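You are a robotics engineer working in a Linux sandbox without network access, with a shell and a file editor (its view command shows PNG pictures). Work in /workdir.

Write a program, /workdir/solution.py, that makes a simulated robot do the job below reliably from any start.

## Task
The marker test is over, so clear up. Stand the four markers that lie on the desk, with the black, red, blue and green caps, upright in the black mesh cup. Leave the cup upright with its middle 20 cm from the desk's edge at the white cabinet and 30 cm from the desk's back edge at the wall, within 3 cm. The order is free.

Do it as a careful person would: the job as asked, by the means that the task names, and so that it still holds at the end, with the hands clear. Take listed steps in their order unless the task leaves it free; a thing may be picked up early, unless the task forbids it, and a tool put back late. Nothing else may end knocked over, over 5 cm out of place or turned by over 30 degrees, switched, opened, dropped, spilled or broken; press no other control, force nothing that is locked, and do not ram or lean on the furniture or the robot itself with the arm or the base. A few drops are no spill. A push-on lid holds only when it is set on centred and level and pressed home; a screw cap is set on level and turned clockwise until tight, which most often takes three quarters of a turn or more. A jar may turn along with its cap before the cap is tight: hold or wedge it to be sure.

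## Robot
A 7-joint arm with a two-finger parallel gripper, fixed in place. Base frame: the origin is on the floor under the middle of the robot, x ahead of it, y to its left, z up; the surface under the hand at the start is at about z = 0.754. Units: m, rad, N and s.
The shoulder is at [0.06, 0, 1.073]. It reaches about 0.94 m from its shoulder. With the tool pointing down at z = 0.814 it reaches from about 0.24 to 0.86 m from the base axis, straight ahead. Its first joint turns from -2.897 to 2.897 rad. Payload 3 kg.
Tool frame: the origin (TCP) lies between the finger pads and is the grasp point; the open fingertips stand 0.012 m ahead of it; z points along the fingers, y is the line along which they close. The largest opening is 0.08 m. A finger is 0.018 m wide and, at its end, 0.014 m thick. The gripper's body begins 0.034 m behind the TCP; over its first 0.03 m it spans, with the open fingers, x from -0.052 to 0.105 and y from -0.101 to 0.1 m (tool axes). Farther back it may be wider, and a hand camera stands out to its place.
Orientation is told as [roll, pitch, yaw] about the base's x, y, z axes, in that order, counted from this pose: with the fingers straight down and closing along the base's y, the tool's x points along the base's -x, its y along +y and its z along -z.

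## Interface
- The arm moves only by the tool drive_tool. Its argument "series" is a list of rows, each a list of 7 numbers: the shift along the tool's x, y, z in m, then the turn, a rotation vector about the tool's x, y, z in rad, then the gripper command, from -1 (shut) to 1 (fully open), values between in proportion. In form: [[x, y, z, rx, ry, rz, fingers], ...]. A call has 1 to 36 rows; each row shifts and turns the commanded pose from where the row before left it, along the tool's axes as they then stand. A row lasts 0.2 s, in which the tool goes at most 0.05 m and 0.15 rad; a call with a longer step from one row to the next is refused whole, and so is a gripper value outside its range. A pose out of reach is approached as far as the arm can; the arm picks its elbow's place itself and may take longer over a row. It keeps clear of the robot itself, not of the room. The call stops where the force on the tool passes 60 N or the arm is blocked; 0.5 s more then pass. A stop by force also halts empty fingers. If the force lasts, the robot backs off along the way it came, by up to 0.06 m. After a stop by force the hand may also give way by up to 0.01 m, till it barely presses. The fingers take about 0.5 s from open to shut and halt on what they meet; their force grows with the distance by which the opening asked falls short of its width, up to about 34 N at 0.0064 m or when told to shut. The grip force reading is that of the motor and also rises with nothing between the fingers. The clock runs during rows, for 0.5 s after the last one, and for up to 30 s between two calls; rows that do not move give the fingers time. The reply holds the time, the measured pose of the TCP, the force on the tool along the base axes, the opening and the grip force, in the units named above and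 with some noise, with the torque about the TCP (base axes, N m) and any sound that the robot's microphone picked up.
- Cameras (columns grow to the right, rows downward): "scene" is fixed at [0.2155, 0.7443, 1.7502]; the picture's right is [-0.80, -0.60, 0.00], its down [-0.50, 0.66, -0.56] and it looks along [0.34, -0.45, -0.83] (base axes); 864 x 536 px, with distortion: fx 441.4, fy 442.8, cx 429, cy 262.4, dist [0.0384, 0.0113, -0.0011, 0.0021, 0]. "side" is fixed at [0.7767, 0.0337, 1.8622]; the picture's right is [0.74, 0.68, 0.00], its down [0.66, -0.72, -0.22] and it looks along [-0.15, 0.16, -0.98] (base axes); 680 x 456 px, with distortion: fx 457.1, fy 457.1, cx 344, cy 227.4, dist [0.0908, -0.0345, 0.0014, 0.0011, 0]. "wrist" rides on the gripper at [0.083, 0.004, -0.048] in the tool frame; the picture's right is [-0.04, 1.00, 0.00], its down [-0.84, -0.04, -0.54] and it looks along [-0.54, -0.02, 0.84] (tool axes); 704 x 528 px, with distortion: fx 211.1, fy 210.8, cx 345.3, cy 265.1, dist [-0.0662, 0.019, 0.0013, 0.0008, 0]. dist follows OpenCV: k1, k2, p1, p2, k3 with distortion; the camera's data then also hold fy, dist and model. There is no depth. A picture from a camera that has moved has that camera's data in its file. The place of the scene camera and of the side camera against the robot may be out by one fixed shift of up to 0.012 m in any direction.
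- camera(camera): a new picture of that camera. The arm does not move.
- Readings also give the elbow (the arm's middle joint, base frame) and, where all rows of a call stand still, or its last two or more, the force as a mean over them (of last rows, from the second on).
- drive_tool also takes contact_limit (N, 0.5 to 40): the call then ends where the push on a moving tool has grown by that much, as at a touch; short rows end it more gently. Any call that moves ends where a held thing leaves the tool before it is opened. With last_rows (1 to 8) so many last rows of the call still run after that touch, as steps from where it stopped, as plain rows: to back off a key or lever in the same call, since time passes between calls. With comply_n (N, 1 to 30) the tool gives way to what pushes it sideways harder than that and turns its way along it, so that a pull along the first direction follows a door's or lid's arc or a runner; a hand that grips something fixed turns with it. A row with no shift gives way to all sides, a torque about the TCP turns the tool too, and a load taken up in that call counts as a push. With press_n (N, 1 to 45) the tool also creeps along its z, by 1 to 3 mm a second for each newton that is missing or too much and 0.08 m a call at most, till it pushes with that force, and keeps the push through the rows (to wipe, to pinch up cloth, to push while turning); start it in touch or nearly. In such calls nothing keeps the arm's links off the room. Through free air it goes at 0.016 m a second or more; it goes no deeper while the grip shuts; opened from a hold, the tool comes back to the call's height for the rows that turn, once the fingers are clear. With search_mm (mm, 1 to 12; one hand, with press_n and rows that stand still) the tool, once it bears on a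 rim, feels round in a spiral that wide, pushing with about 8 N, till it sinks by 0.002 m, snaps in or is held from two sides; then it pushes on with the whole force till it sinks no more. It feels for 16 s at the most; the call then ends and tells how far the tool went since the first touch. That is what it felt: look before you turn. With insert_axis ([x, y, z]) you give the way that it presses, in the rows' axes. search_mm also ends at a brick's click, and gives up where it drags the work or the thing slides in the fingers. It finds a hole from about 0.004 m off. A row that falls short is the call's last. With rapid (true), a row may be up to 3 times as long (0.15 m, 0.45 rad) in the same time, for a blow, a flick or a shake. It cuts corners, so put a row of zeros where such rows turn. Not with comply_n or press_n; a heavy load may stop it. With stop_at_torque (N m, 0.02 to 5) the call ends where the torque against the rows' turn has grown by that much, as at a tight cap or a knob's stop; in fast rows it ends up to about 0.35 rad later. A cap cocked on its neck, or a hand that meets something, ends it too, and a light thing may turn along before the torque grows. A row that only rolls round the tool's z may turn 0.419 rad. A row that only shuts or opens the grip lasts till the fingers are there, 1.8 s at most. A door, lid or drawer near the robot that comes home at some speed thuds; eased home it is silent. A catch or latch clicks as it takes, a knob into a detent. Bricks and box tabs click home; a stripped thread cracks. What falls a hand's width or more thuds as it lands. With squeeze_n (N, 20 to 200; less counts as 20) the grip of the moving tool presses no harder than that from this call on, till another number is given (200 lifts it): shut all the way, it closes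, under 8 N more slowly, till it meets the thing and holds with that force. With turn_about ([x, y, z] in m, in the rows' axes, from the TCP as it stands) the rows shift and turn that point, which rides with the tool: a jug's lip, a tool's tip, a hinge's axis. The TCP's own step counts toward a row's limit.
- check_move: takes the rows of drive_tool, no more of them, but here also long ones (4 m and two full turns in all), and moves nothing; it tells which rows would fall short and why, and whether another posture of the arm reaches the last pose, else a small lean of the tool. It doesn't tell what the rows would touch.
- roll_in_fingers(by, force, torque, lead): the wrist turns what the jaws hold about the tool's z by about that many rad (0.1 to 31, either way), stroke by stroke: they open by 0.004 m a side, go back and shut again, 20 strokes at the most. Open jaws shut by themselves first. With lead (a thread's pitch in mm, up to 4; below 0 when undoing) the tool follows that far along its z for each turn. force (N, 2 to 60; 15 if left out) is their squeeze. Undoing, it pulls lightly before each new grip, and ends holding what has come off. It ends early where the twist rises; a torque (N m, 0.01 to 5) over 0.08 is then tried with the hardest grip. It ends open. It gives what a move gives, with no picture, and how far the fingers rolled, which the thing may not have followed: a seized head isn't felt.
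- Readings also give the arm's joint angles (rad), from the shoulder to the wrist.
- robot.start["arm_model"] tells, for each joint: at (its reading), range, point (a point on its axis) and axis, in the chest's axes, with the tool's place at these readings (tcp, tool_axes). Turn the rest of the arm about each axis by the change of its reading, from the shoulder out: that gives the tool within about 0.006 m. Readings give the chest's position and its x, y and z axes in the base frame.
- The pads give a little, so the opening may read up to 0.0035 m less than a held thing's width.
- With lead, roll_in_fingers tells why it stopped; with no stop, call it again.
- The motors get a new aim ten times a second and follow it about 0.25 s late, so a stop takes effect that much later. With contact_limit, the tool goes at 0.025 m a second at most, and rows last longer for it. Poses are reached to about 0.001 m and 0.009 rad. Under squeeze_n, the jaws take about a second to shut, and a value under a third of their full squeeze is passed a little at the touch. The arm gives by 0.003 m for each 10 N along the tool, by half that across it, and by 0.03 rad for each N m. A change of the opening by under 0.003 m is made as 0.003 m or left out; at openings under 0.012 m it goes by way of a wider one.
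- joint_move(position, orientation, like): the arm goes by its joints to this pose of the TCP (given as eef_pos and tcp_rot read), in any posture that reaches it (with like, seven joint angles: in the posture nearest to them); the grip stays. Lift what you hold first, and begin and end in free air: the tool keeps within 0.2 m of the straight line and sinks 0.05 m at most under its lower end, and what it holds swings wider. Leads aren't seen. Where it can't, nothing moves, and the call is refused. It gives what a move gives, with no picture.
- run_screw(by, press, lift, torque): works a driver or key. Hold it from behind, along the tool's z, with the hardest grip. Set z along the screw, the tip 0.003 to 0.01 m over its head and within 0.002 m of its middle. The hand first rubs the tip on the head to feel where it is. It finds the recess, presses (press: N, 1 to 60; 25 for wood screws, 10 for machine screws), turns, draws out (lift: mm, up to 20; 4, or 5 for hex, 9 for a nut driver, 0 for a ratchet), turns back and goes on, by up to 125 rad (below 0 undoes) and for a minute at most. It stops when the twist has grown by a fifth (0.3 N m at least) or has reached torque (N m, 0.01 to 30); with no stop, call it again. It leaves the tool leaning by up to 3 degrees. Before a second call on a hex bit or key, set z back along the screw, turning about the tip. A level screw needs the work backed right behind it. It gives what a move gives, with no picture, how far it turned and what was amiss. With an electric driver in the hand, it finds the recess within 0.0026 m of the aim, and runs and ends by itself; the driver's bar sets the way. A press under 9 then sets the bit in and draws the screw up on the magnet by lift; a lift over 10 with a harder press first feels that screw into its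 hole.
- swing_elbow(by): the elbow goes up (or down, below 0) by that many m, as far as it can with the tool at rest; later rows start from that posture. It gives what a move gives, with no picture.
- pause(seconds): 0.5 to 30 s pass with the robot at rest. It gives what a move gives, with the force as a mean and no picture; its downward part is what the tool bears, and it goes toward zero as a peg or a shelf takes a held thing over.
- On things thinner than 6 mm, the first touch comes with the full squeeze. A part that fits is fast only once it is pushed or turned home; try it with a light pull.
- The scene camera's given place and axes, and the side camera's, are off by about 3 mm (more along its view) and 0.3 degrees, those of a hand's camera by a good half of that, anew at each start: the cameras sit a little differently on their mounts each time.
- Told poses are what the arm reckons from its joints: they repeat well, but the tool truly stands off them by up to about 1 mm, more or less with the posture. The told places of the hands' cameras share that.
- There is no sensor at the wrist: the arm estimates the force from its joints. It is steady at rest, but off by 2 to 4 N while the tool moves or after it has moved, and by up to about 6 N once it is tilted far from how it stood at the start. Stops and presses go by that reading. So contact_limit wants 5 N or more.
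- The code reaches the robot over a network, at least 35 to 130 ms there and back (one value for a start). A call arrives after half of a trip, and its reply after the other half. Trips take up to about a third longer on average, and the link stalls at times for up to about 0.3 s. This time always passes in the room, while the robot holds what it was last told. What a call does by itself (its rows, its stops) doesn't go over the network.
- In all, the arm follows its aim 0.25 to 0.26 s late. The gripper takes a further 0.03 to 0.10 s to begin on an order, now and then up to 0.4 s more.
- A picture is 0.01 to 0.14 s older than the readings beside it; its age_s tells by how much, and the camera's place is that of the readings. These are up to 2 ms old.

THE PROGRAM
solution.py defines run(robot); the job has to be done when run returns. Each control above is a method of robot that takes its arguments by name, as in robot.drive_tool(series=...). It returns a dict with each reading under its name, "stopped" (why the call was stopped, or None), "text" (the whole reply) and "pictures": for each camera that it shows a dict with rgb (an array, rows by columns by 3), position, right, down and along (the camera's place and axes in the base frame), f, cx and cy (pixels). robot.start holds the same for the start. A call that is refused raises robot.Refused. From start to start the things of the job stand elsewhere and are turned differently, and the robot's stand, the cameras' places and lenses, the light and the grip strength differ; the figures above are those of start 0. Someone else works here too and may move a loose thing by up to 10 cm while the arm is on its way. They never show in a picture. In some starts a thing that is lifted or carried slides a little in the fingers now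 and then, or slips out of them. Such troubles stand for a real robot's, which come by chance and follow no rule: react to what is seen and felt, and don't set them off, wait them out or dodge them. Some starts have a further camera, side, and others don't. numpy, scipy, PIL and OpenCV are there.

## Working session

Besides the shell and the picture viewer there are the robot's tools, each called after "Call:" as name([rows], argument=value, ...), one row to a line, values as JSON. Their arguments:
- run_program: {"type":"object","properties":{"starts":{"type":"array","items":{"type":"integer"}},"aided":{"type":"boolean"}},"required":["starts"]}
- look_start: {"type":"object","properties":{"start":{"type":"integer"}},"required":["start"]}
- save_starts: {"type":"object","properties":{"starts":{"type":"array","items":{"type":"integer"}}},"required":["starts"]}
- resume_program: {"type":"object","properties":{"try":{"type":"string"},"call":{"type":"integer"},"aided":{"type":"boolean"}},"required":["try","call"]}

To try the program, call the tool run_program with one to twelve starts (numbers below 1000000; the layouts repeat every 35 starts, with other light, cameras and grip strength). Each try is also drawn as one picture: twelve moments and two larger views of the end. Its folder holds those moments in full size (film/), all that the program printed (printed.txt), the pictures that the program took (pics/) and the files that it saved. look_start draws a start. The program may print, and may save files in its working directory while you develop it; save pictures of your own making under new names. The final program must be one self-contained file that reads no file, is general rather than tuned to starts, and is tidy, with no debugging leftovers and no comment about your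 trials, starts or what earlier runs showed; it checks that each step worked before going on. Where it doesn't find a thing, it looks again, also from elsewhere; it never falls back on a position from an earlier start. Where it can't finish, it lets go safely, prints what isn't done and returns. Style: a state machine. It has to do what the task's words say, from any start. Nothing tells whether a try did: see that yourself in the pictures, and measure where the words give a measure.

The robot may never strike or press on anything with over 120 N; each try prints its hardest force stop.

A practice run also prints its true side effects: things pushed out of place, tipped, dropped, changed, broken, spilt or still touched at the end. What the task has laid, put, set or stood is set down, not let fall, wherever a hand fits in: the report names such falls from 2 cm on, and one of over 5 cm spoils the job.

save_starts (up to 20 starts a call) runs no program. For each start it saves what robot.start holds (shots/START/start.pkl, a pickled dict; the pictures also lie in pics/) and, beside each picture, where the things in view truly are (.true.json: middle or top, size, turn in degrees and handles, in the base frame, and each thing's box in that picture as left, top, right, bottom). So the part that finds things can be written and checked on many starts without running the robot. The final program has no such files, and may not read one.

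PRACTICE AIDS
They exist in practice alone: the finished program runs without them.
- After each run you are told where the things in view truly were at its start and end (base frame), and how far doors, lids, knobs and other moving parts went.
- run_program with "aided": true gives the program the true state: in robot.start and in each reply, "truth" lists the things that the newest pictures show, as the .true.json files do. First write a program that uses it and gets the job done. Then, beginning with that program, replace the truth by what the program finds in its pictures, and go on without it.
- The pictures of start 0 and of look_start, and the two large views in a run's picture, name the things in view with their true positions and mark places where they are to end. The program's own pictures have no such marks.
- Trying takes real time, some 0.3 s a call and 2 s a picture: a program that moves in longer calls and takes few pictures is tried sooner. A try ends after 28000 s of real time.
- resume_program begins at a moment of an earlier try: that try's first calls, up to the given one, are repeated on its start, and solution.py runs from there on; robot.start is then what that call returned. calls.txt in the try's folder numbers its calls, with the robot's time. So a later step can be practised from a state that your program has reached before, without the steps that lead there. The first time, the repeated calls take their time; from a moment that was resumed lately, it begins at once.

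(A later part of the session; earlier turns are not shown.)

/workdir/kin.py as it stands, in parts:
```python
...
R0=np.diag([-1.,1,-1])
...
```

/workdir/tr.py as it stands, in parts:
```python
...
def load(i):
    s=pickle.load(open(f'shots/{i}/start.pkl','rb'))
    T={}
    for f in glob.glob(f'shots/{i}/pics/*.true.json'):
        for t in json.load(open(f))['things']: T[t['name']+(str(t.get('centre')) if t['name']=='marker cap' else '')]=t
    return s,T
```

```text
truly, at the start (base frame, m): mesh pen cup middle [0.64, 0.038, 0.801], turned 168.0 degrees; wooden desk top [0.751, 0.269, 0.751], turned -94.0 degrees; black-capped marker middle [0.537, 0.334, 0.759], turned -94.0 degrees; red-capped marker middle [0.642, 0.407, 0.759], turned -94.0 degrees; blue-capped marker middle [0.483, 0.137, 0.759], turned -94.0 degrees; green-capped marker middle [0.56, 0.232, 0.759], turned -94.0 degrees; marker cap middle [0.424, 0.141, 0.76], turned -94.0 degrees; marker cap middle [0.501, 0.236, 0.76], turned -94.0 degrees; marker cap middle [0.477, 0.338, 0.76], turned -94.0 degrees; folded paper middle [0.855, 0.11, 0.752], its own corners [[0.795, 0.15, 0.751], [0.79, 0.079, 0.753], [0.914, 0.068, 0.753], [0.918, 0.144, 0.751]], 39% lying open
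truly, at the end (base frame, m): mesh pen cup middle [0.733, 0.054, 0.801], turned 177.0 degrees; wooden desk top [0.751, 0.269, 0.751], turned -94.0 degrees; black-capped marker middle [0.738, 0.065, 0.817], turned 12.0 degrees; red-capped marker middle [0.708, 0.05, 0.824], turned 30.0 degrees; blue-capped marker middle [0.728, 0.046, 0.816], turned 90.0 degrees; green-capped marker middle [0.714, 0.034, 0.824], turned 34.0 degrees; marker cap middle [0.708, 0.05, 0.883], turned 30.0 degrees; marker cap middle [0.713, 0.034, 0.883], turned 34.0 degrees; marker cap middle [0.723, 0.095, 0.866], turned 12.0 degrees; marker cap middle [0.734, 0.014, 0.866], turned 90.0 degrees; folded paper middle [0.855, 0.11, 0.752], its own corners [[0.795, 0.15, 0.751], [0.79, 0.079, 0.753], [0.914, 0.068, 0.753], [0.918, 0.144, 0.751]], 39% lying open
-94.0)]
line 95.4 [0.6034, 0.4096, 0.7663] F [-1.4, 1.2, -0.5] w 0.0398 0.1 q [0.805, 0.798, -0.168, 1.817, -0.431, 0.305, 1.168] None []
    err [ 0.0418 -0.1021 -0.2175] [-0.0039 -0.0027  0.0004]
grip 96.4 [0.6031, 0.4095, 0.766] F [-1.8, 0.9, -0.6] w 0.0149 53.9 q [0.805, 0.798, -0.168, 1.817, -0.431, 0.305, 1.168] None [('mean force', [-1.76, 0.88, -0.61])]
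  PIC red_grip [('red-c', [0.642, 0.406, 0.759], 90, -94.0)]
line 99.4 [0.604, 0.4092, 0.9666] F [-0.5, 2.9, -1.2] w 0.0149 54.0 q [0.759, 0.403, -0.091, 1.876, -0.335, 0.632, 0.998] None []
    err [ 0.6418 -0.5021  0.0825] [ 0.0039  0.0018 -0.0008]
  PIC red_lifted [('red-c', [0.642, 0.406, 0.957], 88, -94.0)]
jm 104.1 [0.7017, 0.0599, 1.0328] F [1.0, 2.9, -4.0] w 0.0149 54.0 q [0.353, 0.325, -0.012, 1.967, -1.421, 1.194, -0.916] None []
  PIC red_over [('red-c', [0.706, 0.052, 0.994], 2, 31.0)]
line 106.6 [0.7025, 0.0609, 0.8852] F [-1.5, 3.5, 16.9] w 0.0149 53.7 q [0.36, 0.6, -0.03, 1.925, -1.529, 1.14, -0.641] None []
    err [1.2859 1.0451 7.4638] [ 0.017  -0.0161  0.0091]
  PIC red_in [('mesh ', [0.732, 0.052, 0.802], 1, 178.0), ('black', [0.737, 0.064, 0.817], 34, 13.0), ('red-c', [0.708, 0.052, 0.847], 3, 31.0), ('blue-', [0.728, 0.044, 0.817], 33, 93.0), ('green', [0.714, 0.032, 0.824], 1, 35.0)]
line 108.0 [0.7025, 0.0607, 0.8858] F [-0.8, 3.4, 2.0] w 0.0149 54.2 q [0.361, 0.597, -0.031, 1.927, -1.527, 1.14, -0.649] stopped in row 3: the force on the tool changed by as much as was asked; the commanded pose now lies on the row's line, as far along as the tool got [('stopped in row 3', "the force on the tool changed by as much as was asked; the commanded pose now lies on the row's line, as far along as the tool got")]
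    err [ 1.2859  0.8451 29.0638] [ 0.0143 -0.0112  0.0091]
grip 109.9 [0.7025, 0.0606, 0.886] F [0.4, 3.2, -1.8] w 0.0239 0.0 q [0.361, 0.597, -0.031, 1.927, -1.525, 1.138, -0.646] None [('mean force', [0.16, 3.1, -0.78])]
line 110.9 [0.6867, 0.0848, 0.8944] F [0.4, 1.9, -4.4] w 0.0239 0.1 q [0.401, 0.579, -0.009, 1.939, -1.477, 1.211, -0.682] None []
    err [-1.1585  0.1096 -1.8606] [-0.0167  0.009  -0.004 ]
line 112.4 [0.6873, 0.0843, 0.9747] F [0.3, 2.4, -2.4] w 0.0239 0.0 q [0.394, 0.412, -0.002, 1.983, -1.429, 1.213, -0.803] None []
    err [ 0.6 -0.5  0.3] [ 0.0012  0.0052 -0.0032]
  PIC red_after [('mesh ', [0.733, 0.054, 0.801], 0, 177.0), ('red-c', [0.708, 0.05, 0.824], 0, 30.0), ('blue-', [0.728, 0.046, 0.816], 34, 90.0), ('green', [0.714, 0.034, 0.824], 1, 34.0)]

start 5: the program ran to its end; ended at 111 s after 92 calls; force stops 1, the hardest at 63 N; side effects: none; picture: runs/005_start5/film.png
truly, at the start (base frame, m): mesh pen cup middle [0.662, 0.367, 0.8], turned -158.0 degrees; wooden desk top [0.679, 0.431, 0.75], turned -84.0 degrees; black-capped marker middle [0.456, 0.459, 0.758], turned -84.0 degrees; red-capped marker middle [0.548, 0.548, 0.758], turned -84.0 degrees; blue-capped marker middle [0.436, 0.256, 0.758], turned -84.0 degrees; green-capped marker middle [0.496, 0.363, 0.758], turned -84.0 degrees
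truly, at the end (base frame, m): mesh pen cup middle [0.688, 0.217, 0.8], turned -164.0 degrees; wooden desk top [0.679, 0.431, 0.75], turned -84.0 degrees; black-capped marker middle [0.684, 0.241, 0.819], turned 37.0 degrees; red-capped marker middle [0.665, 0.204, 0.823], turned 46.0 degrees; blue-capped marker middle [0.682, 0.225, 0.815], turned 29.0 degrees; green-capped marker middle [0.7, 0.212, 0.816], turned 33.0 degrees; marker cap middle [0.658, 0.246, 0.872], turned 37.0 degrees; marker cap middle [0.656, 0.193, 0.88], turned 46.0 degrees; marker cap middle [0.649, 0.231, 0.864], turned 29.0 degrees; marker cap middle [0.727, 0.229, 0.866], turned 33.0 degrees; folded paper middle [0.807, 0.291, 0.751], its own corners [[0.741, 0.321, 0.75], [0.748, 0.25, 0.752], [0.872, 0.259, 0.752], [0.864, 0.335, 0.75]], 39% lying open
[]
    err [ 0.424  -0.651   0.2825] [0.0019 0.0003 0.002 ]
grip 95.6 [0.5097, 0.5432, 0.7648] F [-3.2, 1.4, -1.3] w 0.0147 62.0 q [1.192, 0.885, -0.318, 1.71, -0.08, 0.354, 0.981] None [('mean force', [-3.38, 1.41, -1.09])]
  PIC red_grip [('red-c', [0.548, 0.548, 0.758], 90, -83.0)]
line 98.7 [0.5086, 0.5452, 0.9663] F [-1.9, -0.2, -3.7] w 0.0147 62.5 q [1.269, 0.511, -0.394, 1.758, -0.106, 0.674, 0.913] None []
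    err [-0.876   1.249   0.7825] [-0.0002  0.0021  0.0013]
  PIC red_lifted [('red-c', [0.547, 0.55, 0.959], 90, -84.0)]
jm 103.3 [0.6621, 0.2192, 1.0319] F [0.9, 0.9, -4.0] w 0.0147 62.2 q [0.632, 0.319, -0.031, 1.979, -1.417, 1.196, -0.902] None []
  PIC red_over [('red-c', [0.667, 0.215, 0.993], 0, 46.0)]
line 105.7 [0.6634, 0.2209, 0.902] F [-7.6, -4.0, 53.9] w 0.0149 62.3 q [0.604, 0.567, -0.01, 1.937, -1.522, 1.164, -0.644] None []
    err [ 1.4775  1.3552 25.2638] [ 0.0255 -0.0298  0.0011]
  PIC red_in [('mesh ', [0.688, 0.217, 0.8], 0, -164.0), ('black', [0.681, 0.246, 0.821], 13, 38.0), ('red-c', [0.669, 0.216, 0.863], 2, 46.0), ('blue-', [0.684, 0.228, 0.815], 34, 32.0), ('green', [0.699, 0.212, 0.816], 33, 33.0)]
line 106.9 [0.6651, 0.2212, 0.9024] F [-2.3, -1.4, 4.2] w 0.0147 61.8 q [0.606, 0.565, -0.014, 1.939, -1.524, 1.161, -0.637] stopped in row 3: the force on the tool passed its limit at 63 N (the readings are from after the stop); the commanded pose is now the measured one [('stops so far', '1, the hardest at 63 N'), ('stopped in row 3', 'the force on the tool passed its limit at 63 N (the readings are from after the stop); the commanded pose is now the measured one')]
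    err [ 3.1775  1.6552 46.6638] [ 0.0308 -0.0348  0.0028]
grip 108.7 [0.6655, 0.2209, 0.9027] F [-1.1, -0.8, 0.6] w 0.0238 0.1 q [0.606, 0.564, -0.014, 1.939, -1.524, 1.159, -0.635] None [('mean force', [-1.16, -0.69, 0.63]), ('stops so far', '1, the hardest at 63 N')]
line 109.7 [0.6449, 0.2409, 0.9108] F [0.8, -1.1, -2.1] w 0.0238 0.0 q [0.639, 0.541, 0.012, 1.951, -1.47, 1.213, -0.703] None [('stops so far', '1, the hardest at 63 N')]
    err [-0.5107  0.2227 -2.1606] [-0.0066  0.006   0.0025]
line 111.1 [0.6444, 0.2407, 0.9902] F [-0.6, -0.5, -3.0] w 0.0238 0.1 q [0.632, 0.384, 0.021, 1.984, -1.422, 1.23, -0.824] None [('stops so far', '1, the hardest at 63 N')]
    err [-0.5 -0.2 -0.6] [0.001  0.0015 0.002 ]
  PIC red_after [('black', [0.684, 0.241, 0.819], 26, 37.0), ('red-c', [0.665, 0.204, 0.823], 13, 46.0), ('blue-', [0.682, 0.225, 0.815], 34, 29.0)]

start 6: the program crashed; ended at 25 s after 26 calls; force stops 0; side effects: marker blue is still touched; marker blue/cap is still touched; picture: runs/005_start6/film.png
truly, at the start (base frame, m): mesh pen cup middle [0.745, 0.024, 0.802], turned 19.0 degrees; wooden desk top [0.693, 0.34, 0.752], turned -88.0 degrees; black-capped marker middle [0.472, 0.381, 0.76], turned -88.0 degrees; red-capped marker middle [0.569, 0.465, 0.76], turned -88.0 degrees; blue-capped marker middle [0.441, 0.18, 0.76], turned -88.0 degrees; green-capped marker middle [0.507, 0.283, 0.76], turned -88.0 degrees; marker cap middle [0.413, 0.379, 0.76], turned -88.0 degrees; marker cap middle [0.447, 0.28, 0.76], turned -88.0 degrees; marker cap middle [0.381, 0.177, 0.76], turned -88.0 degrees; marker cap middle [0.51, 0.463, 0.76], turned -88.0 degrees
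truly, at the end (base frame, m): mesh pen cup middle [0.692, 0.119, 0.802], turned 15.0 degrees; wooden desk top [0.693, 0.34, 0.752], turned -88.0 degrees; black-capped marker middle [0.472, 0.381, 0.76], turned -88.0 degrees; red-capped marker middle [0.569, 0.465, 0.76], turned -88.0 degrees; blue-capped marker middle [0.44, 0.18, 0.959], turned -88.0 degrees; green-capped marker middle [0.507, 0.283, 0.76], turned -88.0 degrees; marker cap middle [0.381, 0.178, 0.96], turned -88.0 degrees; marker cap middle [0.447, 0.28, 0.76], turned -88.0 degrees; marker cap middle [0.413, 0.379, 0.76], turned -88.0 degrees; marker cap middle [0.51, 0.463, 0.76], turned -88.0 degrees
n the tool changed by as much as was asked; the commanded pose now lies on the row's line, as far along as the tool got")]
    err [ 0.2866  0.0407 18.8   ] [-0.005  -0.0002 -0.002 ]
grip 12.5 [0.6895, 0.1616, 0.8557] F [0.5, 1.8, 0.7] w 0.0298 0.1 q [0.25, 0.583, 0.002, 1.82, 0.002, 0.738, 0.216] None [('mean force', [0.29, 2.01, 0.65])]
line 14.1 [0.6877, 0.1623, 0.9405] F [0.6, 1.7, 1.6] w 0.0298 0.1 q [0.25, 0.442, 0.002, 1.806, 0.0, 0.895, 0.22] None []
    err [-1.5134  0.5407 -0.5   ] [ 0.002   0.0001 -0.002 ]
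  PIC cup_down [('mesh ', [0.692, 0.119, 0.802], 0, 15.0)]
jm 18.4 [0.4018, 0.1789, 0.9075] F [-0.2, 3.3, 0.8] w 0.0298 0.1 q [0.595, 0.08, 0.133, 2.461, 2.508, -0.396, -1.888] None []
  PIC blue_hover [('blue-', [0.441, 0.18, 0.76], 90, -88.0)]
line 20.1 [0.4022, 0.1781, 0.8175] F [1.9, 0.1, -0.2] w 0.0398 0.0 q [1.408, 0.361, -0.588, 2.562, 2.124, -0.07, -1.293] None []
    err [-0.0874 -0.5481 -0.0175] [0.0019 0.0001 0.0008]
  PIC blue_near [('blue-', [0.441, 0.18, 0.76], 90, -88.0)]
line 21.3 [0.4028, 0.1785, 0.7675] F [0.9, 0.8, 1.2] w 0.0398 0.1 q [1.515, 0.592, -0.675, 2.508, 2.279, 0.105, -1.342] None []
    err [ 0.5126 -0.1481 -0.0175] [0.0019 0.0001 0.0008]
grip 22.3 [0.4026, 0.1786, 0.7677] F [0.5, 0.8, 1.0] w 0.015 43.9 q [1.515, 0.59, -0.675, 2.508, 2.279, 0.103, -1.342] None [('mean force', [0.46, 0.73, 1.01])]
  PIC blue_grip [('blue-', [0.441, 0.18, 0.76], 90, -88.0)]
line 25.1 [0.4019, 0.1787, 0.9674] F [2.4, 2.1, -0.8] w 0.015 44.0 q [0.424, -0.028, 0.239, 2.379, 2.754, -0.545, -2.201] None []
    err [-0.3874  0.0519 -0.1175] [-0.0039  0.0049 -0.0033]
  PIC blue_lifted [('blue-', [0.44, 0.18, 0.959], 90, -88.0)]
Traceback (most recent call last):
  File "solution.py", line 106, in run
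    m.jm(ip+UP*0.17,R); m.pic(name+'_over','wrist','scene')
    ~~~~^^^^^^^^^^^^^^
  File "solution.py", line 51, in jm
    s.note(s.robot.joint_move(position=list(p),orientation=rpy(R),like=b[1].tolist()),tag)
           ~~~~~~~~~~~~~~~~~~^^^^^^^^^^^^^^^^^^^^^^^^^^^^^^^^^^^^^^^^^^^^^^^^^^^^^^^^
Refused: it found no way there; nothing moved

start 7: the program crashed; ended at 29 s after 26 calls; force stops 0; side effects: marker blue is still touched; marker blue/cap is still touched; picture: runs/005_start7/film.png
truly, at the start (base frame, m): mesh pen cup middle [0.597, -0.075, 0.804], turned -15.0 degrees; wooden desk top [0.702, 0.27, 0.753], turned -96.0 degrees; black-capped marker middle [0.489, 0.342, 0.761], turned -96.0 degrees; red-capped marker middle [0.597, 0.412, 0.761], turned -96.0 degrees; blue-capped marker middle [0.429, 0.148, 0.761], turned -96.0 degrees; green-capped marker middle [0.509, 0.24, 0.761], turned -96.0 degrees
truly, at the end (base frame, m): mesh pen cup middle [0.672, 0.055, 0.804], turned -14.0 degrees; wooden desk top [0.702, 0.27, 0.753], turned -96.0 degrees; black-capped marker middle [0.489, 0.342, 0.761], turned -96.0 degrees; red-capped marker middle [0.597, 0.412, 0.761], turned -96.0 degrees; blue-capped marker middle [0.43, 0.147, 0.962], turned -97.0 degrees; green-capped marker middle [0.509, 0.24, 0.761], turned -96.0 degrees; marker cap middle [0.371, 0.154, 0.963], turned -97.0 degrees; marker cap middle [0.45, 0.246, 0.762], turned -96.0 degrees; marker cap middle [0.43, 0.349, 0.762], turned -96.0 degrees; marker cap middle [0.538, 0.418, 0.762], turned -96.0 degrees
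anged by as much as was asked; the commanded pose now lies on the row's line, as far along as the tool got")]
    err [0.3319 0.3533 6.1   ] [-0.0024 -0.0027 -0.0022]
grip 14.2 [0.6752, 0.0943, 0.844] F [0.4, 0.7, -0.7] w 0.0301 0.1 q [0.138, 0.536, 0.014, 1.943, -0.016, 0.661, 0.305] None [('mean force', [0.22, 0.76, -0.75])]
line 15.8 [0.6746, 0.0936, 0.9424] F [-0.1, 1.2, -0.2] w 0.0301 0.0 q [0.134, 0.361, 0.017, 1.927, -0.012, 0.85, 0.291] None []
    err [-0.2681 -0.2467  0.4   ] [-0.0027 -0.0047  0.0058]
  PIC cup_down [('mesh ', [0.672, 0.055, 0.804], 0, -14.0)]
jm 20.2 [0.3905, 0.1517, 0.9087] F [1.4, 1.1, -0.6] w 0.0301 0.1 q [0.621, 0.04, 0.096, 2.529, 2.459, -0.417, -1.716] None []
  PIC blue_hover [('blue-', [0.429, 0.148, 0.761], 90, -96.0)]
line 22.6 [0.3898, 0.1525, 0.8182] F [0.6, 0.2, -0.9] w 0.04 0.0 q [0.843, 0.227, -0.059, 2.873, 0.967, -0.316, -0.077] None []
    err [-0.676   0.451  -0.3175] [-0.0003 -0.0029 -0.0053]
  PIC blue_near [('blue-', [0.429, 0.148, 0.761], 90, -96.0)]
line 24.0 [0.3902, 0.1528, 0.7686] F [0.2, 0.4, 0.4] w 0.04 0.0 q [0.609, 0.431, 0.089, 2.85, 0.642, -0.473, 0.164] None []
    err [-0.276   0.751   0.0825] [0.0024 0.0048 0.0024]
grip 25.2 [0.3903, 0.1528, 0.7685] F [0.3, 0.5, 0.4] w 0.0152 25.9 q [0.607, 0.433, 0.091, 2.852, 0.641, -0.475, 0.166] None [('mean force', [0.26, 0.52, 0.38])]
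  PIC blue_grip [('blue-', [0.429, 0.148, 0.761], 90, -97.0)]
line 28.5 [0.39, 0.1519, 0.9691] F [1.6, 0.3, -0.7] w 0.0152 26.0 q [0.628, -0.082, 0.03, 2.454, 2.684, -0.559, -2.012] None []
    err [-0.476  -0.149   0.5825] [ 0.0026 -0.0022 -0.0023]
  PIC blue_lifted [('blue-', [0.429, 0.147, 0.962], 90, -97.0)]
Traceback (most recent call last):
  File "solution.py", line 106, in run
    m.jm(ip+UP*0.17,R); m.pic(name+'_over','wrist','scene')
    ~~~~^^^^^^^^^^^^^^
  File "solution.py", line 51, in jm
    s.note(s.robot.joint_move(position=list(p),orientation=rpy(R),like=b[1].tolist()),tag)
           ~~~~~~~~~~~~~~~~~~^^^^^^^^^^^^^^^^^^^^^^^^^^^^^^^^^^^^^^^^^^^^^^^^^^^^^^^^
Refused: it found no way there; nothing moved

start 8: the program ran to its end; ended at 107 s after 92 calls; force stops 0; side effects: none; picture: runs/005_start8/film.png
truly, at the start (base frame, m): mesh pen cup middle [0.778, -0.035, 0.804], turned -24.0 degrees; wooden desk top [0.732, 0.331, 0.753], turned -90.0 degrees; black-capped marker middle [0.513, 0.381, 0.761], turned -90.0 degrees; red-capped marker middle [0.613, 0.461, 0.761], turned -90.0 degrees; blue-capped marker middle [0.473, 0.181, 0.761], turned -90.0 degrees; green-capped marker middle [0.543, 0.281, 0.761], turned -90.0 degrees
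truly, at the end (base frame, m): mesh pen cup middle [0.724, 0.112, 0.804], turned -23.0 degrees; wooden desk top [0.732, 0.331, 0.753], turned -90.0 degrees; black-capped marker middle [0.731, 0.135, 0.826], turned 40.0 degrees; red-capped marker middle [0.702, 0.107, 0.826], turned 28.0 degrees; blue-capped marker middle [0.727, 0.106, 0.818], turned 109.0 degrees; green-capped marker middle [0.713, 0.092, 0.826], turned 39.0 degrees; marker cap middle [0.702, 0.107, 0.885], turned 28.0 degrees; marker cap middle [0.731, 0.136, 0.885], turned 40.0 degrees; marker cap middle [0.712, 0.092, 0.885], turned 39.0 degrees; marker cap middle [0.745, 0.077, 0.867], turned 109.0 degrees; folded paper middle [0.846, 0.18, 0.754], its own corners [[0.783, 0.216, 0.753], [0.783, 0.145, 0.755], [0.907, 0.142, 0.755], [0.907, 0.219, 0.753]], 39% lying open
, 0.405, 1.131] None []
    err [-0.2638  0.2     0.7825] [-0.0019 -0.0019 -0.0007]
  PIC red_near [('red-c', [0.613, 0.461, 0.761], 90, -90.0)]
line 90.1 [0.5747, 0.4614, 0.7682] F [0.6, 2.6, -0.3] w 0.0398 0.0 q [0.871, 0.815, -0.147, 1.77, -0.407, 0.337, 1.154] None []
    err [ 0.4362  0.4    -0.3175] [ 0.0038  0.0051 -0.0006]
grip 91.1 [0.574, 0.4608, 0.768] F [1.0, 3.0, -0.5] w 0.0147 63.7 q [0.873, 0.813, -0.148, 1.773, -0.408, 0.337, 1.155] None [('mean force', [0.6, 2.83, -0.38])]
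  PIC red_grip [('red-c', [0.613, 0.461, 0.761], 90, -90.0)]
line 94.2 [0.5741, 0.4615, 0.9679] F [0.5, 3.0, -2.2] w 0.0147 63.6 q [0.843, 0.431, -0.086, 1.829, -0.342, 0.656, 1.018] None []
    err [-0.1638  0.5    -0.6175] [ 0.     -0.0019  0.    ]
  PIC red_lifted [('red-c', [0.612, 0.462, 0.961], 90, -90.0)]
jm 98.7 [0.6964, 0.1204, 1.0355] F [0.4, 4.5, -5.5] w 0.0147 64.0 q [0.459, 0.328, -0.028, 1.958, -1.421, 1.189, -0.915] None []
  PIC red_over [('red-c', [0.702, 0.113, 0.997], 2, 36.0)]
line 101.0 [0.6964, 0.1199, 0.879] F [0.8, 3.7, -5.3] w 0.0147 64.1 q [0.468, 0.625, -0.044, 1.904, -1.517, 1.152, -0.661] None []
    err [-0.1297 -0.308  -0.7362] [-0.004  -0.0001  0.0057]
  PIC red_in [('red-c', [0.702, 0.113, 0.841], 2, 36.0)]
line 103.3 [0.6964, 0.12, 0.8664] F [0.9, 3.4, -1.9] w 0.0147 63.7 q [0.468, 0.653, -0.044, 1.892, -1.522, 1.15, -0.644] stopped in row 9: the force on the tool changed by as much as was asked; the commanded pose now lies on the row's line, as far along as the tool got [('stopped in row 9', "the force on the tool changed by as much as was asked; the commanded pose now lies on the row's line, as far along as the tool got")]
    err [-0.1297 -0.208   7.6638] [-0.0047  0.0008  0.0049]
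grip 104.3 [0.6963, 0.1196, 0.8665] F [0.8, 3.8, -3.5] w 0.0238 0.1 q [0.466, 0.653, -0.042, 1.89, -1.513, 1.15, -0.651] None [('mean force', [0.59, 3.27, -3.42])]
line 105.2 [0.6794, 0.1421, 0.877] F [1.4, 2.8, -5.1] w 0.0238 0.0 q [0.499, 0.616, -0.023, 1.923, -1.487, 1.187, -0.641] None []
    err [-0.1342 -0.1634  0.2394] [ 0.0034 -0.0051  0.0012]
line 106.6 [0.6792, 0.1419, 0.9564] F [1.5, 3.7, -5.5] w 0.0238 0.0 q [0.494, 0.45, -0.014, 1.97, -1.438, 1.204, -0.78] None []
    err [-0.2 -0.2 -0.6] [-0.0018  0.0086  0.0007]
  PIC red_after [('mesh ', [0.724, 0.112, 0.804], 0, -23.0), ('black', [0.731, 0.135, 0.826], 0, 40.0), ('red-c', [0.702, 0.107, 0.826], 0, 28.0), ('blue-', [0.727, 0.106, 0.818], 35, 109.0), ('green', [0.713, 0.092, 0.826], 0, 39.0)]

start 13: the program crashed; ended at 28 s after 26 calls; force stops 0; side effects: marker blue is still touched; marker blue/cap is still touched; picture: runs/005_start13/film.png
truly, at the start (base frame, m): mesh pen cup middle [0.876, 0.223, 0.807], turned 14.0 degrees; wooden desk top [0.625, 0.39, 0.756], turned -84.0 degrees; black-capped marker middle [0.403, 0.417, 0.764], turned -84.0 degrees; red-capped marker middle [0.494, 0.507, 0.764], turned -84.0 degrees; blue-capped marker middle [0.384, 0.214, 0.764], turned -84.0 degrees; green-capped marker middle [0.443, 0.32, 0.764], turned -84.0 degrees
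truly, at the end (base frame, m): mesh pen cup middle [0.641, 0.171, 0.807], turned 14.0 degrees; wooden desk top [0.625, 0.39, 0.756], turned -84.0 degrees; black-capped marker middle [0.403, 0.417, 0.764], turned -84.0 degrees; red-capped marker middle [0.494, 0.507, 0.764], turned -84.0 degrees; blue-capped marker middle [0.383, 0.214, 0.964], turned -84.0 degrees; green-capped marker middle [0.443, 0.32, 0.764], turned -84.0 degrees; marker cap middle [0.324, 0.208, 0.965], turned -84.0 degrees; marker cap middle [0.384, 0.314, 0.765], turned -84.0 degrees; marker cap middle [0.344, 0.41, 0.765], turned -84.0 degrees; marker cap middle [0.435, 0.501, 0.765], turned -84.0 degrees
s much as was asked; the commanded pose now lies on the row's line, as far along as the tool got")]
    err [ 0.5209 -0.0742 14.7   ] [-0.0037 -0.0044  0.0037]
grip 14.1 [0.6272, 0.2108, 0.8558] F [0.8, 0.4, -1.3] w 0.0299 0.1 q [0.393, 0.426, -0.04, 2.225, -0.073, 0.188, 0.155] None [('mean force', [0.77, 0.21, -1.29])]
line 15.8 [0.5982, 0.2031, 0.9407] F [-0.5, 2.5, -0.6] w 0.0299 0.1 q [0.391, 0.169, -0.031, 2.33, -0.068, 0.347, 0.159] None []
    err [-0.2052  0.2345  0.1879] [-0.0005  0.0017 -0.0038]
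  PIC cup_down [('mesh ', [0.641, 0.171, 0.807], 0, 14.0)]
jm 20.2 [0.3454, 0.2098, 0.9115] F [1.5, 1.4, -0.2] w 0.0299 0.1 q [0.86, 0.007, 0.066, 2.56, 2.468, -0.41, -1.721] None []
  PIC blue_hover [('blue-', [0.384, 0.214, 0.764], 90, -84.0)]
line 22.1 [0.3459, 0.2097, 0.8216] F [0.4, 0.8, -2.1] w 0.04 0.0 q [0.958, 0.206, 0.044, 2.883, 1.052, -0.326, -0.161] None []
    err [ 0.424  -0.251   0.0825] [-0.0049  0.0016 -0.0034]
  PIC blue_near [('blue-', [0.384, 0.214, 0.764], 90, -84.0)]
line 23.4 [0.3455, 0.2099, 0.7717] F [-0.3, 1.9, -1.4] w 0.04 0.0 q [0.771, 0.421, 0.131, 2.882, 0.641, -0.506, 0.161] None []
    err [ 0.024  -0.051   0.1825] [ 0.0039 -0.0015  0.0027]
grip 24.4 [0.3455, 0.21, 0.7718] F [-0.3, 2.0, -1.5] w 0.0151 41.6 q [0.77, 0.421, 0.133, 2.883, 0.639, -0.508, 0.162] None [('mean force', [-0.33, 2.0, -1.44])]
  PIC blue_grip [('blue-', [0.384, 0.214, 0.764], 90, -84.0)]
line 27.3 [0.3448, 0.2105, 0.9718] F [0.9, 2.1, -1.6] w 0.0151 42.1 q [0.869, -0.108, 0.005, 2.478, 2.679, -0.571, -2.004] None []
    err [-0.676   0.549   0.2825] [-0.0056 -0.0005 -0.0018]
  PIC blue_lifted [('blue-', [0.383, 0.214, 0.964], 90, -84.0)]
Traceback (most recent call last):
  File "solution.py", line 106, in run
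    m.jm(ip+UP*0.17,R); m.pic(name+'_over','wrist','scene')
    ~~~~^^^^^^^^^^^^^^
  File "solution.py", line 51, in jm
    s.note(s.robot.joint_move(position=list(p),orientation=rpy(R),like=b[1].tolist()),tag)
           ~~~~~~~~~~~~~~~~~~^^^^^^^^^^^^^^^^^^^^^^^^^^^^^^^^^^^^^^^^^^^^^^^^^^^^^^^^
Refused: it found no way there; nothing moved

start 18: the program ran to its end; ended at 106 s after 92 calls; force stops 0; side effects: none; picture: runs/005_start18/film.png
truly, at the start (base frame, m): mesh pen cup middle [0.638, 0.056, 0.791], turned 92.0 degrees; wooden desk top [0.779, 0.32, 0.74], turned -94.0 degrees; black-capped marker middle [0.564, 0.383, 0.748], turned -94.0 degrees; red-capped marker middle [0.669, 0.457, 0.748], turned -94.0 degrees; blue-capped marker middle [0.512, 0.186, 0.748], turned -94.0 degrees; green-capped marker middle [0.588, 0.281, 0.748], turned -94.0 degrees; marker cap middle [0.529, 0.285, 0.749], turned -94.0 degrees; marker cap middle [0.453, 0.189, 0.749], turned -94.0 degrees; marker cap middle [0.505, 0.387, 0.749], turned -94.0 degrees
truly, at the end (base frame, m): mesh pen cup middle [0.774, 0.103, 0.791], turned 93.0 degrees; wooden desk top [0.779, 0.32, 0.74], turned -94.0 degrees; black-capped marker middle [0.8, 0.09, 0.813], turned 46.0 degrees; red-capped marker middle [0.749, 0.099, 0.813], turned 7.0 degrees; blue-capped marker middle [0.784, 0.096, 0.806], turned 32.0 degrees; green-capped marker middle [0.769, 0.111, 0.806], turned 37.0 degrees; marker cap middle [0.749, 0.099, 0.872], turned 7.0 degrees; marker cap middle [0.774, 0.144, 0.855], turned 37.0 degrees; marker cap middle [0.797, 0.075, 0.87], turned 46.0 degrees; marker cap middle [0.784, 0.064, 0.856], turned 32.0 degrees; folded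 paper middle [0.884, 0.161, 0.741], its own corners [[0.823, 0.201, 0.74], [0.819, 0.13, 0.742], [0.943, 0.12, 0.742], [0.947, 0.196, 0.74]], 39% lying open
.748], 90, -94.0)]
line 89.6 [0.6297, 0.4589, 0.7554] F [1.4, -0.9, 1.3] w 0.0397 0.1 q [0.819, 0.942, -0.147, 1.562, -0.346, 0.424, 1.119] None []
    err [-0.6582 -0.8021 -0.1175] [-0.005  -0.0036 -0.0039]
grip 90.6 [0.6296, 0.4589, 0.7553] F [0.6, -0.5, 0.0] w 0.0149 66.6 q [0.819, 0.942, -0.147, 1.564, -0.346, 0.424, 1.119] None [('mean force', [0.84, -0.5, 0.71])]
  PIC red_grip [('red-c', [0.669, 0.456, 0.748], 90, -94.0)]
line 93.4 [0.6308, 0.4603, 0.9557] F [1.5, -0.7, 0.2] w 0.0149 67.4 q [0.796, 0.574, -0.098, 1.628, -0.291, 0.716, 0.993] None []
    err [0.4418 0.5979 0.1825] [ 0.0003  0.0041 -0.0022]
  PIC red_lifted [('red-c', [0.67, 0.458, 0.949], 90, -94.0)]
jm 98.0 [0.748, 0.1119, 1.0222] F [0.1, -1.6, 0.5] w 0.0149 67.1 q [0.394, 0.476, -0.007, 1.77, -1.421, 1.185, -0.963] None []
  PIC red_over [('red-c', [0.754, 0.103, 0.983], 4, 34.0)]
line 100.3 [0.7478, 0.1124, 0.8668] F [2.0, -2.1, 0.7] w 0.0147 67.2 q [0.41, 0.756, -0.033, 1.709, -1.513, 1.134, -0.728] None []
    err [0.132  0.5683 0.0638] [-0.0004 -0.0016  0.0103]
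  PIC red_in [('black', [0.8, 0.126, 0.813], 14, 42.0), ('red-c', [0.754, 0.104, 0.828], 4, 35.0), ('blue-', [0.79, 0.099, 0.806], 33, 25.0), ('green', [0.774, 0.113, 0.806], 34, 52.0)]
line 102.7 [0.7476, 0.1124, 0.8539] F [1.0, -0.7, 1.8] w 0.0147 67.5 q [0.414, 0.787, -0.035, 1.689, -1.508, 1.141, -0.716] stopped in row 9: the force on the tool changed by as much as was asked; the commanded pose now lies on the row's line, as far along as the tool got [('stopped in row 9', "the force on the tool changed by as much as was asked; the commanded pose now lies on the row's line, as far along as the tool got")]
    err [-0.068   0.5683  8.1638] [-0.0017 -0.0016 -0.0006]
grip 103.7 [0.7475, 0.1123, 0.854] F [0.9, -1.2, 0.9] w 0.0238 0.4 q [0.414, 0.785, -0.035, 1.691, -1.506, 1.141, -0.717] None [('mean force', [0.93, -1.12, 1.26])]
line 104.6 [0.7317, 0.1351, 0.8638] F [2.6, -1.9, 1.2] w 0.0238 0.1 q [0.445, 0.75, -0.017, 1.724, -1.482, 1.178, -0.716] None []
    err [ 0.4813 -0.2139 -0.4606] [-0.001  -0.0007  0.0005]
line 106.0 [0.7315, 0.1344, 0.9434] F [1.4, -2.4, 0.1] w 0.0238 0.0 q [0.443, 0.592, -0.012, 1.782, -1.443, 1.192, -0.826] None []
    err [-0.2 -0.7 -0.4] [-0.0008  0.0007  0.0007]
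  PIC red_after [('mesh ', [0.774, 0.103, 0.791], 0, 93.0), ('black', [0.8, 0.09, 0.813], 15, 46.0), ('red-c', [0.749, 0.099, 0.813], 0, 7.0), ('blue-', [0.784, 0.096, 0.806], 33, 32.0), ('green', [0.769, 0.111, 0.806], 34, 37.0)]

start 29: the program crashed; ended at 27 s after 26 calls; force stops 0; side effects: slip was pushed out of place; marker blue is still touched; marker blue/cap is still touched; picture: runs/005_start29/film.png
truly, at the start (base frame, m): mesh pen cup middle [0.947, 0.153, 0.791], turned 86.0 degrees; wooden desk top [0.704, 0.326, 0.741], turned -86.0 degrees; black-capped marker middle [0.482, 0.36, 0.749], turned -86.0 degrees; red-capped marker middle [0.576, 0.447, 0.749], turned -86.0 degrees; blue-capped marker middle [0.456, 0.158, 0.749], turned -86.0 degrees; green-capped marker middle [0.519, 0.262, 0.749], turned -86.0 degrees; marker cap middle [0.397, 0.154, 0.75], turned -86.0 degrees
truly, at the end (base frame, m): mesh pen cup middle [0.712, 0.105, 0.791], turned 73.0 degrees; wooden desk top [0.704, 0.326, 0.741], turned -86.0 degrees; black-capped marker middle [0.482, 0.36, 0.749], turned -86.0 degrees; red-capped marker middle [0.576, 0.447, 0.749], turned -86.0 degrees; blue-capped marker middle [0.456, 0.157, 0.95], turned -87.0 degrees; green-capped marker middle [0.519, 0.262, 0.749], turned -86.0 degrees; marker cap middle [0.397, 0.154, 0.951], turned -87.0 degrees; marker cap middle [0.46, 0.258, 0.75], turned -86.0 degrees; marker cap middle [0.423, 0.356, 0.75], turned -86.0 degrees; marker cap middle [0.517, 0.443, 0.75], turned -86.0 degrees; folded paper middle [0.745, 0.221, 0.742], its own corners [[0.755, 0.294, 0.741], [0.689, 0.267, 0.743], [0.732, 0.15, 0.743], [0.803, 0.179, 0.741]],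 39% lying open
uch as was asked; the commanded pose now lies on the row's line, as far along as the tool got")]
    err [ 0.2684 -1.4271 24.9   ] [ 0.0027 -0.0053  0.0011]
grip 13.7 [0.7024, 0.1457, 0.8505] F [0.8, 0.5, -2.1] w 0.0295 0.1 q [0.265, 0.559, -0.052, 2.115, -0.087, -0.017, 0.143] None [('mean force', [0.84, 0.39, -2.03])]
line 15.4 [0.656, 0.1386, 0.9182] F [0.7, -1.4, -1.4] w 0.0295 0.1 q [0.293, 0.302, -0.075, 2.311, -0.098, 0.042, 0.152] None []
    err [ 0.1762 -0.6222 -0.017 ] [-0.0006  0.0033  0.0002]
  PIC cup_down [('mesh ', [0.712, 0.105, 0.791], 0, 73.0)]
jm 19.8 [0.4171, 0.1551, 0.8965] F [1.2, -2.9, 1.0] w 0.0295 0.0 q [0.428, 0.096, 0.211, 2.47, 2.496, -0.344, -1.99] None []
  PIC blue_hover [('blue-', [0.456, 0.158, 0.749], 90, -86.0)]
line 21.5 [0.4176, 0.1555, 0.8069] F [1.6, -1.1, -2.0] w 0.0397 0.0 q [1.293, 0.389, -0.578, 2.529, 2.246, -0.021, -1.538] None []
    err [0.2418 0.2021 0.3825] [-0.002   0.0019 -0.0025]
  PIC blue_near [('blue-', [0.456, 0.158, 0.749], 90, -86.0)]
line 22.8 [0.4174, 0.1551, 0.7558] F [2.0, 0.0, 1.8] w 0.0397 0.0 q [1.37, 0.602, -0.635, 2.484, 2.374, 0.138, -1.573] None []
    err [ 0.0418 -0.1979 -0.7175] [-0.0038 -0.0002  0.0038]
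grip 23.8 [0.4174, 0.1547, 0.7561] F [0.3, 0.7, 0.7] w 0.0149 64.6 q [1.372, 0.602, -0.639, 2.484, 2.374, 0.14, -1.576] None [('mean force', [0.34, 0.57, 0.71])]
  PIC blue_grip [('blue-', [0.456, 0.158, 0.749], 90, -86.0)]
line 26.6 [0.4168, 0.155, 0.9562] F [1.7, -1.3, -0.6] w 0.0149 65.1 q [0.236, -0.021, 0.325, 2.389, 2.805, -0.482, -2.372] None []
    err [-0.5582 -0.2979 -0.3175] [ 0.0029 -0.0017 -0.0008]
  PIC blue_lifted [('blue-', [0.456, 0.157, 0.95], 90, -87.0)]
Traceback (most recent call last):
  File "solution.py", line 106, in run
    m.jm(ip+UP*0.17,R); m.pic(name+'_over','wrist','scene')
    ~~~~^^^^^^^^^^^^^^
  File "solution.py", line 51, in jm
    s.note(s.robot.joint_move(position=list(p),orientation=rpy(R),like=b[1].tolist()),tag)
           ~~~~~~~~~~~~~~~~~~^^^^^^^^^^^^^^^^^^^^^^^^^^^^^^^^^^^^^^^^^^^^^^^^^^^^^^^^
Refused: it found no way there; nothing moved

start 30: the program crashed; ended at 29 s after 26 calls; force stops 0; side effects: marker blue is still touched; marker blue/cap is still touched; picture: runs/005_start30/film.png
truly, at the start (base frame, m): mesh pen cup middle [0.878, -0.048, 0.796], turned -124.0 degrees; wooden desk top [0.67, 0.334, 0.745], turned -91.0 degrees; black-capped marker middle [0.453, 0.388, 0.753], turned -91.0 degrees; red-capped marker middle [0.554, 0.466, 0.753], turned -91.0 degrees; blue-capped marker middle [0.408, 0.189, 0.753], turned -91.0 degrees; green-capped marker middle [0.48, 0.288, 0.753], turned -91.0 degrees; marker cap middle [0.393, 0.39, 0.754], turned -91.0 degrees; marker cap middle [0.421, 0.289, 0.754], turned -91.0 degrees; marker cap middle [0.349, 0.191, 0.754], turned -91.0 degrees
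truly, at the end (base frame, m): mesh pen cup middle [0.657, 0.118, 0.796], turned -125.0 degrees; wooden desk top [0.67, 0.334, 0.745], turned -91.0 degrees; black-capped marker middle [0.453, 0.388, 0.753], turned -91.0 degrees; red-capped marker middle [0.554, 0.466, 0.753], turned -91.0 degrees; blue-capped marker middle [0.407, 0.189, 0.954], turned -91.0 degrees; green-capped marker middle [0.48, 0.288, 0.753], turned -91.0 degrees; marker cap middle [0.348, 0.19, 0.955], turned -92.0 degrees; marker cap middle [0.421, 0.289, 0.754], turned -91.0 degrees; marker cap middle [0.393, 0.39, 0.754], turned -91.0 degrees; marker cap middle [0.495, 0.468, 0.754], turned -91.0 degrees
ked; the commanded pose now lies on the row's line, as far along as the tool got")]
    err [0.4777 1.3641 6.7   ] [-0.0068  0.0003 -0.0038]
grip 15.9 [0.6591, 0.1575, 0.8367] F [0.0, -0.1, -0.7] w 0.0303 0.1 q [0.349, 0.508, -0.089, 2.096, -0.093, 0.347, 0.421] None [('mean force', [-0.05, -0.06, -0.68])]
line 17.6 [0.6379, 0.156, 0.9308] F [-0.8, 0.1, -1.1] w 0.0303 0.0 q [0.344, 0.262, -0.075, 2.176, -0.084, 0.511, 0.398] None []
    err [-0.1148 -1.3452 -1.0461] [0.0052 0.0056 0.0036]
  PIC cup_down [('mesh ', [0.657, 0.118, 0.796], 0, -125.0)]
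jm 21.8 [0.3692, 0.1892, 0.9006] F [-0.5, -1.4, -0.9] w 0.0303 0.1 q [0.723, 0.058, 0.138, 2.552, 2.375, -0.403, -1.576] None []
  PIC blue_hover [('blue-', [0.408, 0.189, 0.753], 90, -91.0)]
line 23.7 [0.3687, 0.1898, 0.8106] F [-0.8, -0.3, -0.9] w 0.0401 0.0 q [1.709, 0.415, -0.738, 2.644, 2.014, -0.026, -0.956] None []
    err [-0.5697  0.124   0.0825] [-0.0036  0.0071 -0.0049]
  PIC blue_near [('blue-', [0.408, 0.189, 0.753], 90, -91.0)]
line 25.1 [0.3701, 0.19, 0.7601] F [-0.1, -0.2, -1.0] w 0.0401 0.1 q [1.785, 0.686, -0.778, 2.578, 2.231, 0.171, -1.038] None []
    err [ 0.8303  0.324  -0.4175] [ 0.0018 -0.004  -0.0049]
grip 26.0 [0.3701, 0.1897, 0.7601] F [-1.0, 0.1, -0.2] w 0.015 49.3 q [1.791, 0.689, -0.784, 2.58, 2.232, 0.178, -1.047] None [('mean force', [-0.85, 0.07, -0.28])]
  PIC blue_grip [('blue-', [0.408, 0.189, 0.753], 90, -91.0)]
line 29.1 [0.3689, 0.1899, 0.9609] F [-1.2, -0.2, -2.0] w 0.015 48.9 q [0.803, -0.063, -0.01, 2.461, 2.648, -0.552, -1.929] None []
    err [-0.3697  0.224   0.3825] [ 0.0019  0.     -0.0029]
  PIC blue_lifted [('blue-', [0.407, 0.189, 0.954], 90, -91.0)]
Traceback (most recent call last):
  File "solution.py", line 106, in run
    m.jm(ip+UP*0.17,R); m.pic(name+'_over','wrist','scene')
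    ~~~~^^^^^^^^^^^^^^
  File "solution.py", line 51, in jm
    s.note(s.robot.joint_move(position=list(p),orientation=rpy(R),like=b[1].tolist()),tag)
           ~~~~~~~~~~~~~~~~~~^^^^^^^^^^^^^^^^^^^^^^^^^^^^^^^^^^^^^^^^^^^^^^^^^^^^^^^^
Refused: it found no way there; nothing moved
```

```bash
cd /workdir; python -c "
import json,numpy as np
from kin import *
np.set_printoptions(precision=0,suppress=True)
for i in [3,4,5,8,18,29,6,13]:
    M=json.load(open(f'runs/005_start{i}/meta.json')); print('start',i,end='')
    for m in M:
        if m['cam']!='wrist' or '_' not in m['tag']: continue
        c,t=m['tag'].split('_'); n='mesh pen cup' if c=='cup' else c+'-capped marker'
        if i in(29,6,13) and c!='cup': continue
        x=[x for x in m['truth'] if x['name']==n]
        if t=='hover': print('\n ',c,end=' ')
        if t in('hover','near','down','in'): continue
        if not x: print(t,'-',end=' '); continue
        R=Rot.from_euler('xyz',m['rot']).as_matrix()@R0
        print(t[:3],R.T@(np.array(x[0]['centre'])-m['pos'])*1000 if t!='after' else '',x[0]['tilt'],end='; ')
    print()
"
```

```text
start 3
  cup gri [  5. -41.  40.] 1; car [  5. -40.  40.] 2; 
  blue gri [-34.  -0.  20.] 90; lif [-34.  -0.  20.] 90; ove [-35.  -0.  21.] 0; aft  0; 
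  green gri [-35.   0.  20.] 90; lif [-35.  -0.  21.] 90; ove [-34.   0.  20.] 0; aft  1; 
  black gri [-34.   0.  21.] 90; lif [-34.  -0.  23.] 88; ove [-34.   0.  23.] 3; aft  31; 
  red gri [-34.   0.  20.] 90; lif [-34.  -0.  20.] 90; ove [-34.   0.  20.] 0; aft  26; 
start 4
  cup gri [  1. -42.  40.] 1; car [  1. -41.  53.] 1; 
  blue gri [-34.  -1.  20.] 90; lif [-34.  -1.  20.] 90; ove [-33.   1.  21.] 0; aft  1; 
  green gri [-34.  -1.  20.] 90; lif [-33.  -1.  20.] 90; ove [-33.   1.  20.] 0; aft  0; 
  black gri [-34.  -0.  21.] 90; lif [-34.  -0.  21.] 90; ove [-33.   1.  23.] 3; aft  31; 
  red gri [-34.  -1.  20.] 90; lif [-33.  -1.  22.] 88; ove [-33.   0.  22.] 2; aft  0; 
start 5
  cup gri [  0. -41.  40.] 1; car [  0. -40.  40.] 2; 
  blue gri [-34.  -0.  21.] 90; lif [-34.  -0.  21.] 90; ove [-35.   0.  21.] 0; aft  27; 
  green gri [-34.   0.  21.] 90; lif [-34.  -1.  21.] 90; ove [-34.  -1.  20.] 1; aft  0; 
  black gri [-34.   1.  20.] 90; lif [-35.   0.  21.] 90; ove [-35.   0.  20.] 1; aft  1; 
  red gri [-34.   1.  20.] 90; lif [-34.   1.  20.] 90; ove [-34.  -0.  19.] 0; aft  13; 
start 8
  cup gri [ -1. -41.  41.] 1; car [ -1. -40.  40.] 2; 
  blue gri [-33.   1.  21.] 90; lif [-33.  -0.  20.] 90; ove [-34.   0.  21.] 1; aft  35; 
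  green gri [-35.  -1.  20.] 90; lif [-35.   0.  20.] 91; ove [-35.  -0.  20.] 1; aft  0; 
  black gri [-34.   1.  21.] 90; lif [-34.  -0.  21.] 90; ove [-34.   1.  21.] 0; aft  0; 
  red gri [-34.   0.  20.] 90; lif [-33.   1.  20.] 90; ove [-33.   0.  22.] 2; aft  0; 
start 18
  cup gri [ -1. -41.  39.] 1; car [ -1. -40.  41.] 2; 
  blue gri [-34.  -0.  21.] 90; lif [-33.   0.  20.] 90; ove [-33.  -0.  20.] 0; aft  0; 
  green gri [-35.  -0.  20.] 90; lif [-35.   0.  20.] 90; ove [-34.  -0.  20.] 0; aft  0; 
  black gri [-34.  -0.  21.] 90; lif [-34.  -0.  20.] 90; ove [-32.   0.  25.] 7; aft  20; 
  red gri [-35.   0.  21.] 90; lif [-35.   1.  20.] 90; ove [-33.   0.  24.] 4; aft  0; 
start 29
  cup gri [ 27. -43.  52.] 1; car [ 26. -43.  53.] 1; 
start 6
  cup gri [ -1. -42.  41.] 1; car [ -1. -42.  54.] 0; 
start 13
  cup gri [ 11. -42.  36.] 1; car [ 12. -41.  46.] 3; 
```

```bash
cd /workdir; f(){ sed -e 's/stopped in row \([0-9]*\).*/STOP\1/' -e 's/ None .*//' | grep -v '^    err' | cut -c1-190; }; head -12 runs/005_start29/printed.txt | f; for i in 5 8; do echo S$i; grep -A9 'PIC blue_in' runs/005_start$i/printed.txt | f | sed 's/ q \[[^]]*\]//'; done;  for i in 3 4 18; do echo S$i; grep -E 'PIC (green_after|black_in|black_after)' runs/005_start$i/printed.txt | f; done
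```

```text
jm 1.6 [0.6304, 0.0932, 1.0916] F [1.5, -1.2, 0.8] w 0.08 0.0 q [0.134, 0.168, 0.028, 1.772, -0.002, 1.353, 0.002]
  PIC survey [('mesh ', [0.947, 0.153, 0.791], 0, 86.0)]
jm 3.7 [0.8844, 0.1845, 0.9353] F [-1.5, -1.8, -0.5] w 0.08 0.1 q [0.208, 0.901, 0.021, 1.215, -0.073, 0.541, 0.096]
  PIC cup_hover [('mesh ', [0.947, 0.153, 0.791], 0, 86.0)]
line 5.1 [0.9167, 0.1903, 0.8753] F [-1.4, -0.9, 0.5] w 0.0301 0.0 q [0.211, 1.171, 0.017, 0.878, -0.07, 0.597, 0.096]
  PIC cup_near [('mesh ', [0.947, 0.153, 0.791], 0, 86.0)]
line 6.4 [0.9275, 0.193, 0.8493] F [0.9, -1.7, 0.1] w 0.0301 0.0 q [0.22, 1.48, 0.012, 0.375, -0.051, 0.798, 0.079]
grip 7.4 [0.9279, 0.1929, 0.8509] F [0.2, -2.3, 1.2] w 0.0015 65.3 q [0.22, 1.48, 0.01, 0.374, -0.052, 0.798, 0.079]
  PIC cup_grip [('mesh ', [0.936, 0.151, 0.792], 1, 72.0), ('folde', [0.827, 0.182, 0.742], None, None)]
line 8.4 [0.9282, 0.1929, 0.8509] F [0.1, -2.2, 1.0] w 0.0015 64.7 q [0.22, 1.47, 0.01, 0.391, -0.052, 0.789, 0.08]
S5
  PIC blue_in [('blue-', [0.71, 0.223, 0.838], 0, 46.0)]
line 37.4 [0.7047, 0.2279, 0.8633] F [0.2, -1.3, -1.2] w 0.0147 62.3 STOP10
grip 38.7 [0.7037, 0.2277, 0.8633] F [0.6, -1.2, 0.4] w 0.0238 0.0
line 39.7 [0.6833, 0.2468, 0.8734] F [0.8, -1.6, -2.2] w 0.0238 0.3
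line 41.1 [0.6831, 0.2467, 0.9532] F [0.9, 0.4, -3.6] w 0.0238 0.1
  PIC blue_after [('mesh ', [0.689, 0.217, 0.8], 0, -155.0), ('blue-', [0.677, 0.231, 0.819], 27, 48.0)]
jm 44.7 [0.4576, 0.359, 0.9056] F [-1.0, -0.8, -1.3] w 0.0238 0.0
S8
  PIC blue_in [('blue-', [0.745, 0.117, 0.841], 0, 38.0)]
line 34.5 [0.7408, 0.1244, 0.8665] F [0.6, 4.8, -2.0] w 0.0147 63.7 STOP10
grip 36.0 [0.7405, 0.1234, 0.8665] F [1.1, 5.0, -2.9] w 0.0238 0.0
line 36.9 [0.723, 0.1469, 0.8767] F [2.2, 3.5, -6.6] w 0.0238 0.1
line 38.3 [0.7228, 0.1472, 0.9569] F [0.9, 2.7, -6.4] w 0.0238 0.1
  PIC blue_after [('mesh ', [0.726, 0.114, 0.804], 0, -24.0), ('blue-', [0.729, 0.108, 0.818], 35, 115.0)]
jm 41.8 [0.5044, 0.2808, 0.9085] F [1.4, 2.9, -1.6] w 0.0238 0.1
S3
  PIC green_after [('blue-', [0.751, 0.08, 0.83], 0, 33.0), ('green', [0.714, 0.059, 0.83], 1, 24.0)]
  PIC black_in [('mesh ', [0.75, 0.061, 0.808], 0, 29.0), ('black', [0.752, 0.077, 0.855], 39, 34.0), ('blue-', [0.75, 0.054, 0.823], 34, 14.0), ('green', [0.724, 0.064, 0.829], 19, 20.0)]
  PIC black_after [('black', [0.758, 0.077, 0.824], 31, 23.0), ('blue-', [0.746, 0.055, 0.823], 34, 15.0), ('green', [0.729, 0.055, 0.827], 26, 32.0)]
S4
  PIC green_after [('mesh ', [0.726, 0.05, 0.801], 0, 177.0), ('blue-', [0.746, 0.054, 0.824], 0, 44.0), ('green', [0.713, 0.032, 0.824], 0, 37.0)]
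  PIC black_in [('black', [0.743, 0.059, 0.843], 21, 32.0), ('blue-', [0.732, 0.044, 0.816], 34, 82.0)]
  PIC black_after [('mesh ', [0.73, 0.051, 0.801], 0, 178.0), ('black', [0.737, 0.067, 0.818], 31, 14.0), ('green', [0.717, 0.034, 0.824], 0, 38.0)]
S18
  PIC green_after [('blue-', [0.778, 0.109, 0.813], 0, 38.0), ('green', [0.746, 0.088, 0.813], 0, 36.0)]
  PIC black_in [('mesh ', [0.779, 0.095, 0.792], 2, 89.0), ('black', [0.784, 0.112, 0.851], 36, 34.0), ('blue-', [0.786, 0.085, 0.807], 31, 19.0), ('green', [0.771, 0.102, 0.806], 35, 40.0)]
  PIC black_after [('mesh ', [0.777, 0.105, 0.791], 0, 94.0), ('black', [0.789, 0.125, 0.812], 20, 43.0), ('blue-', [0.779, 0.098, 0.805], 35, 26.0), ('green', [0.763, 0.111, 0.807], 32, 47.
```

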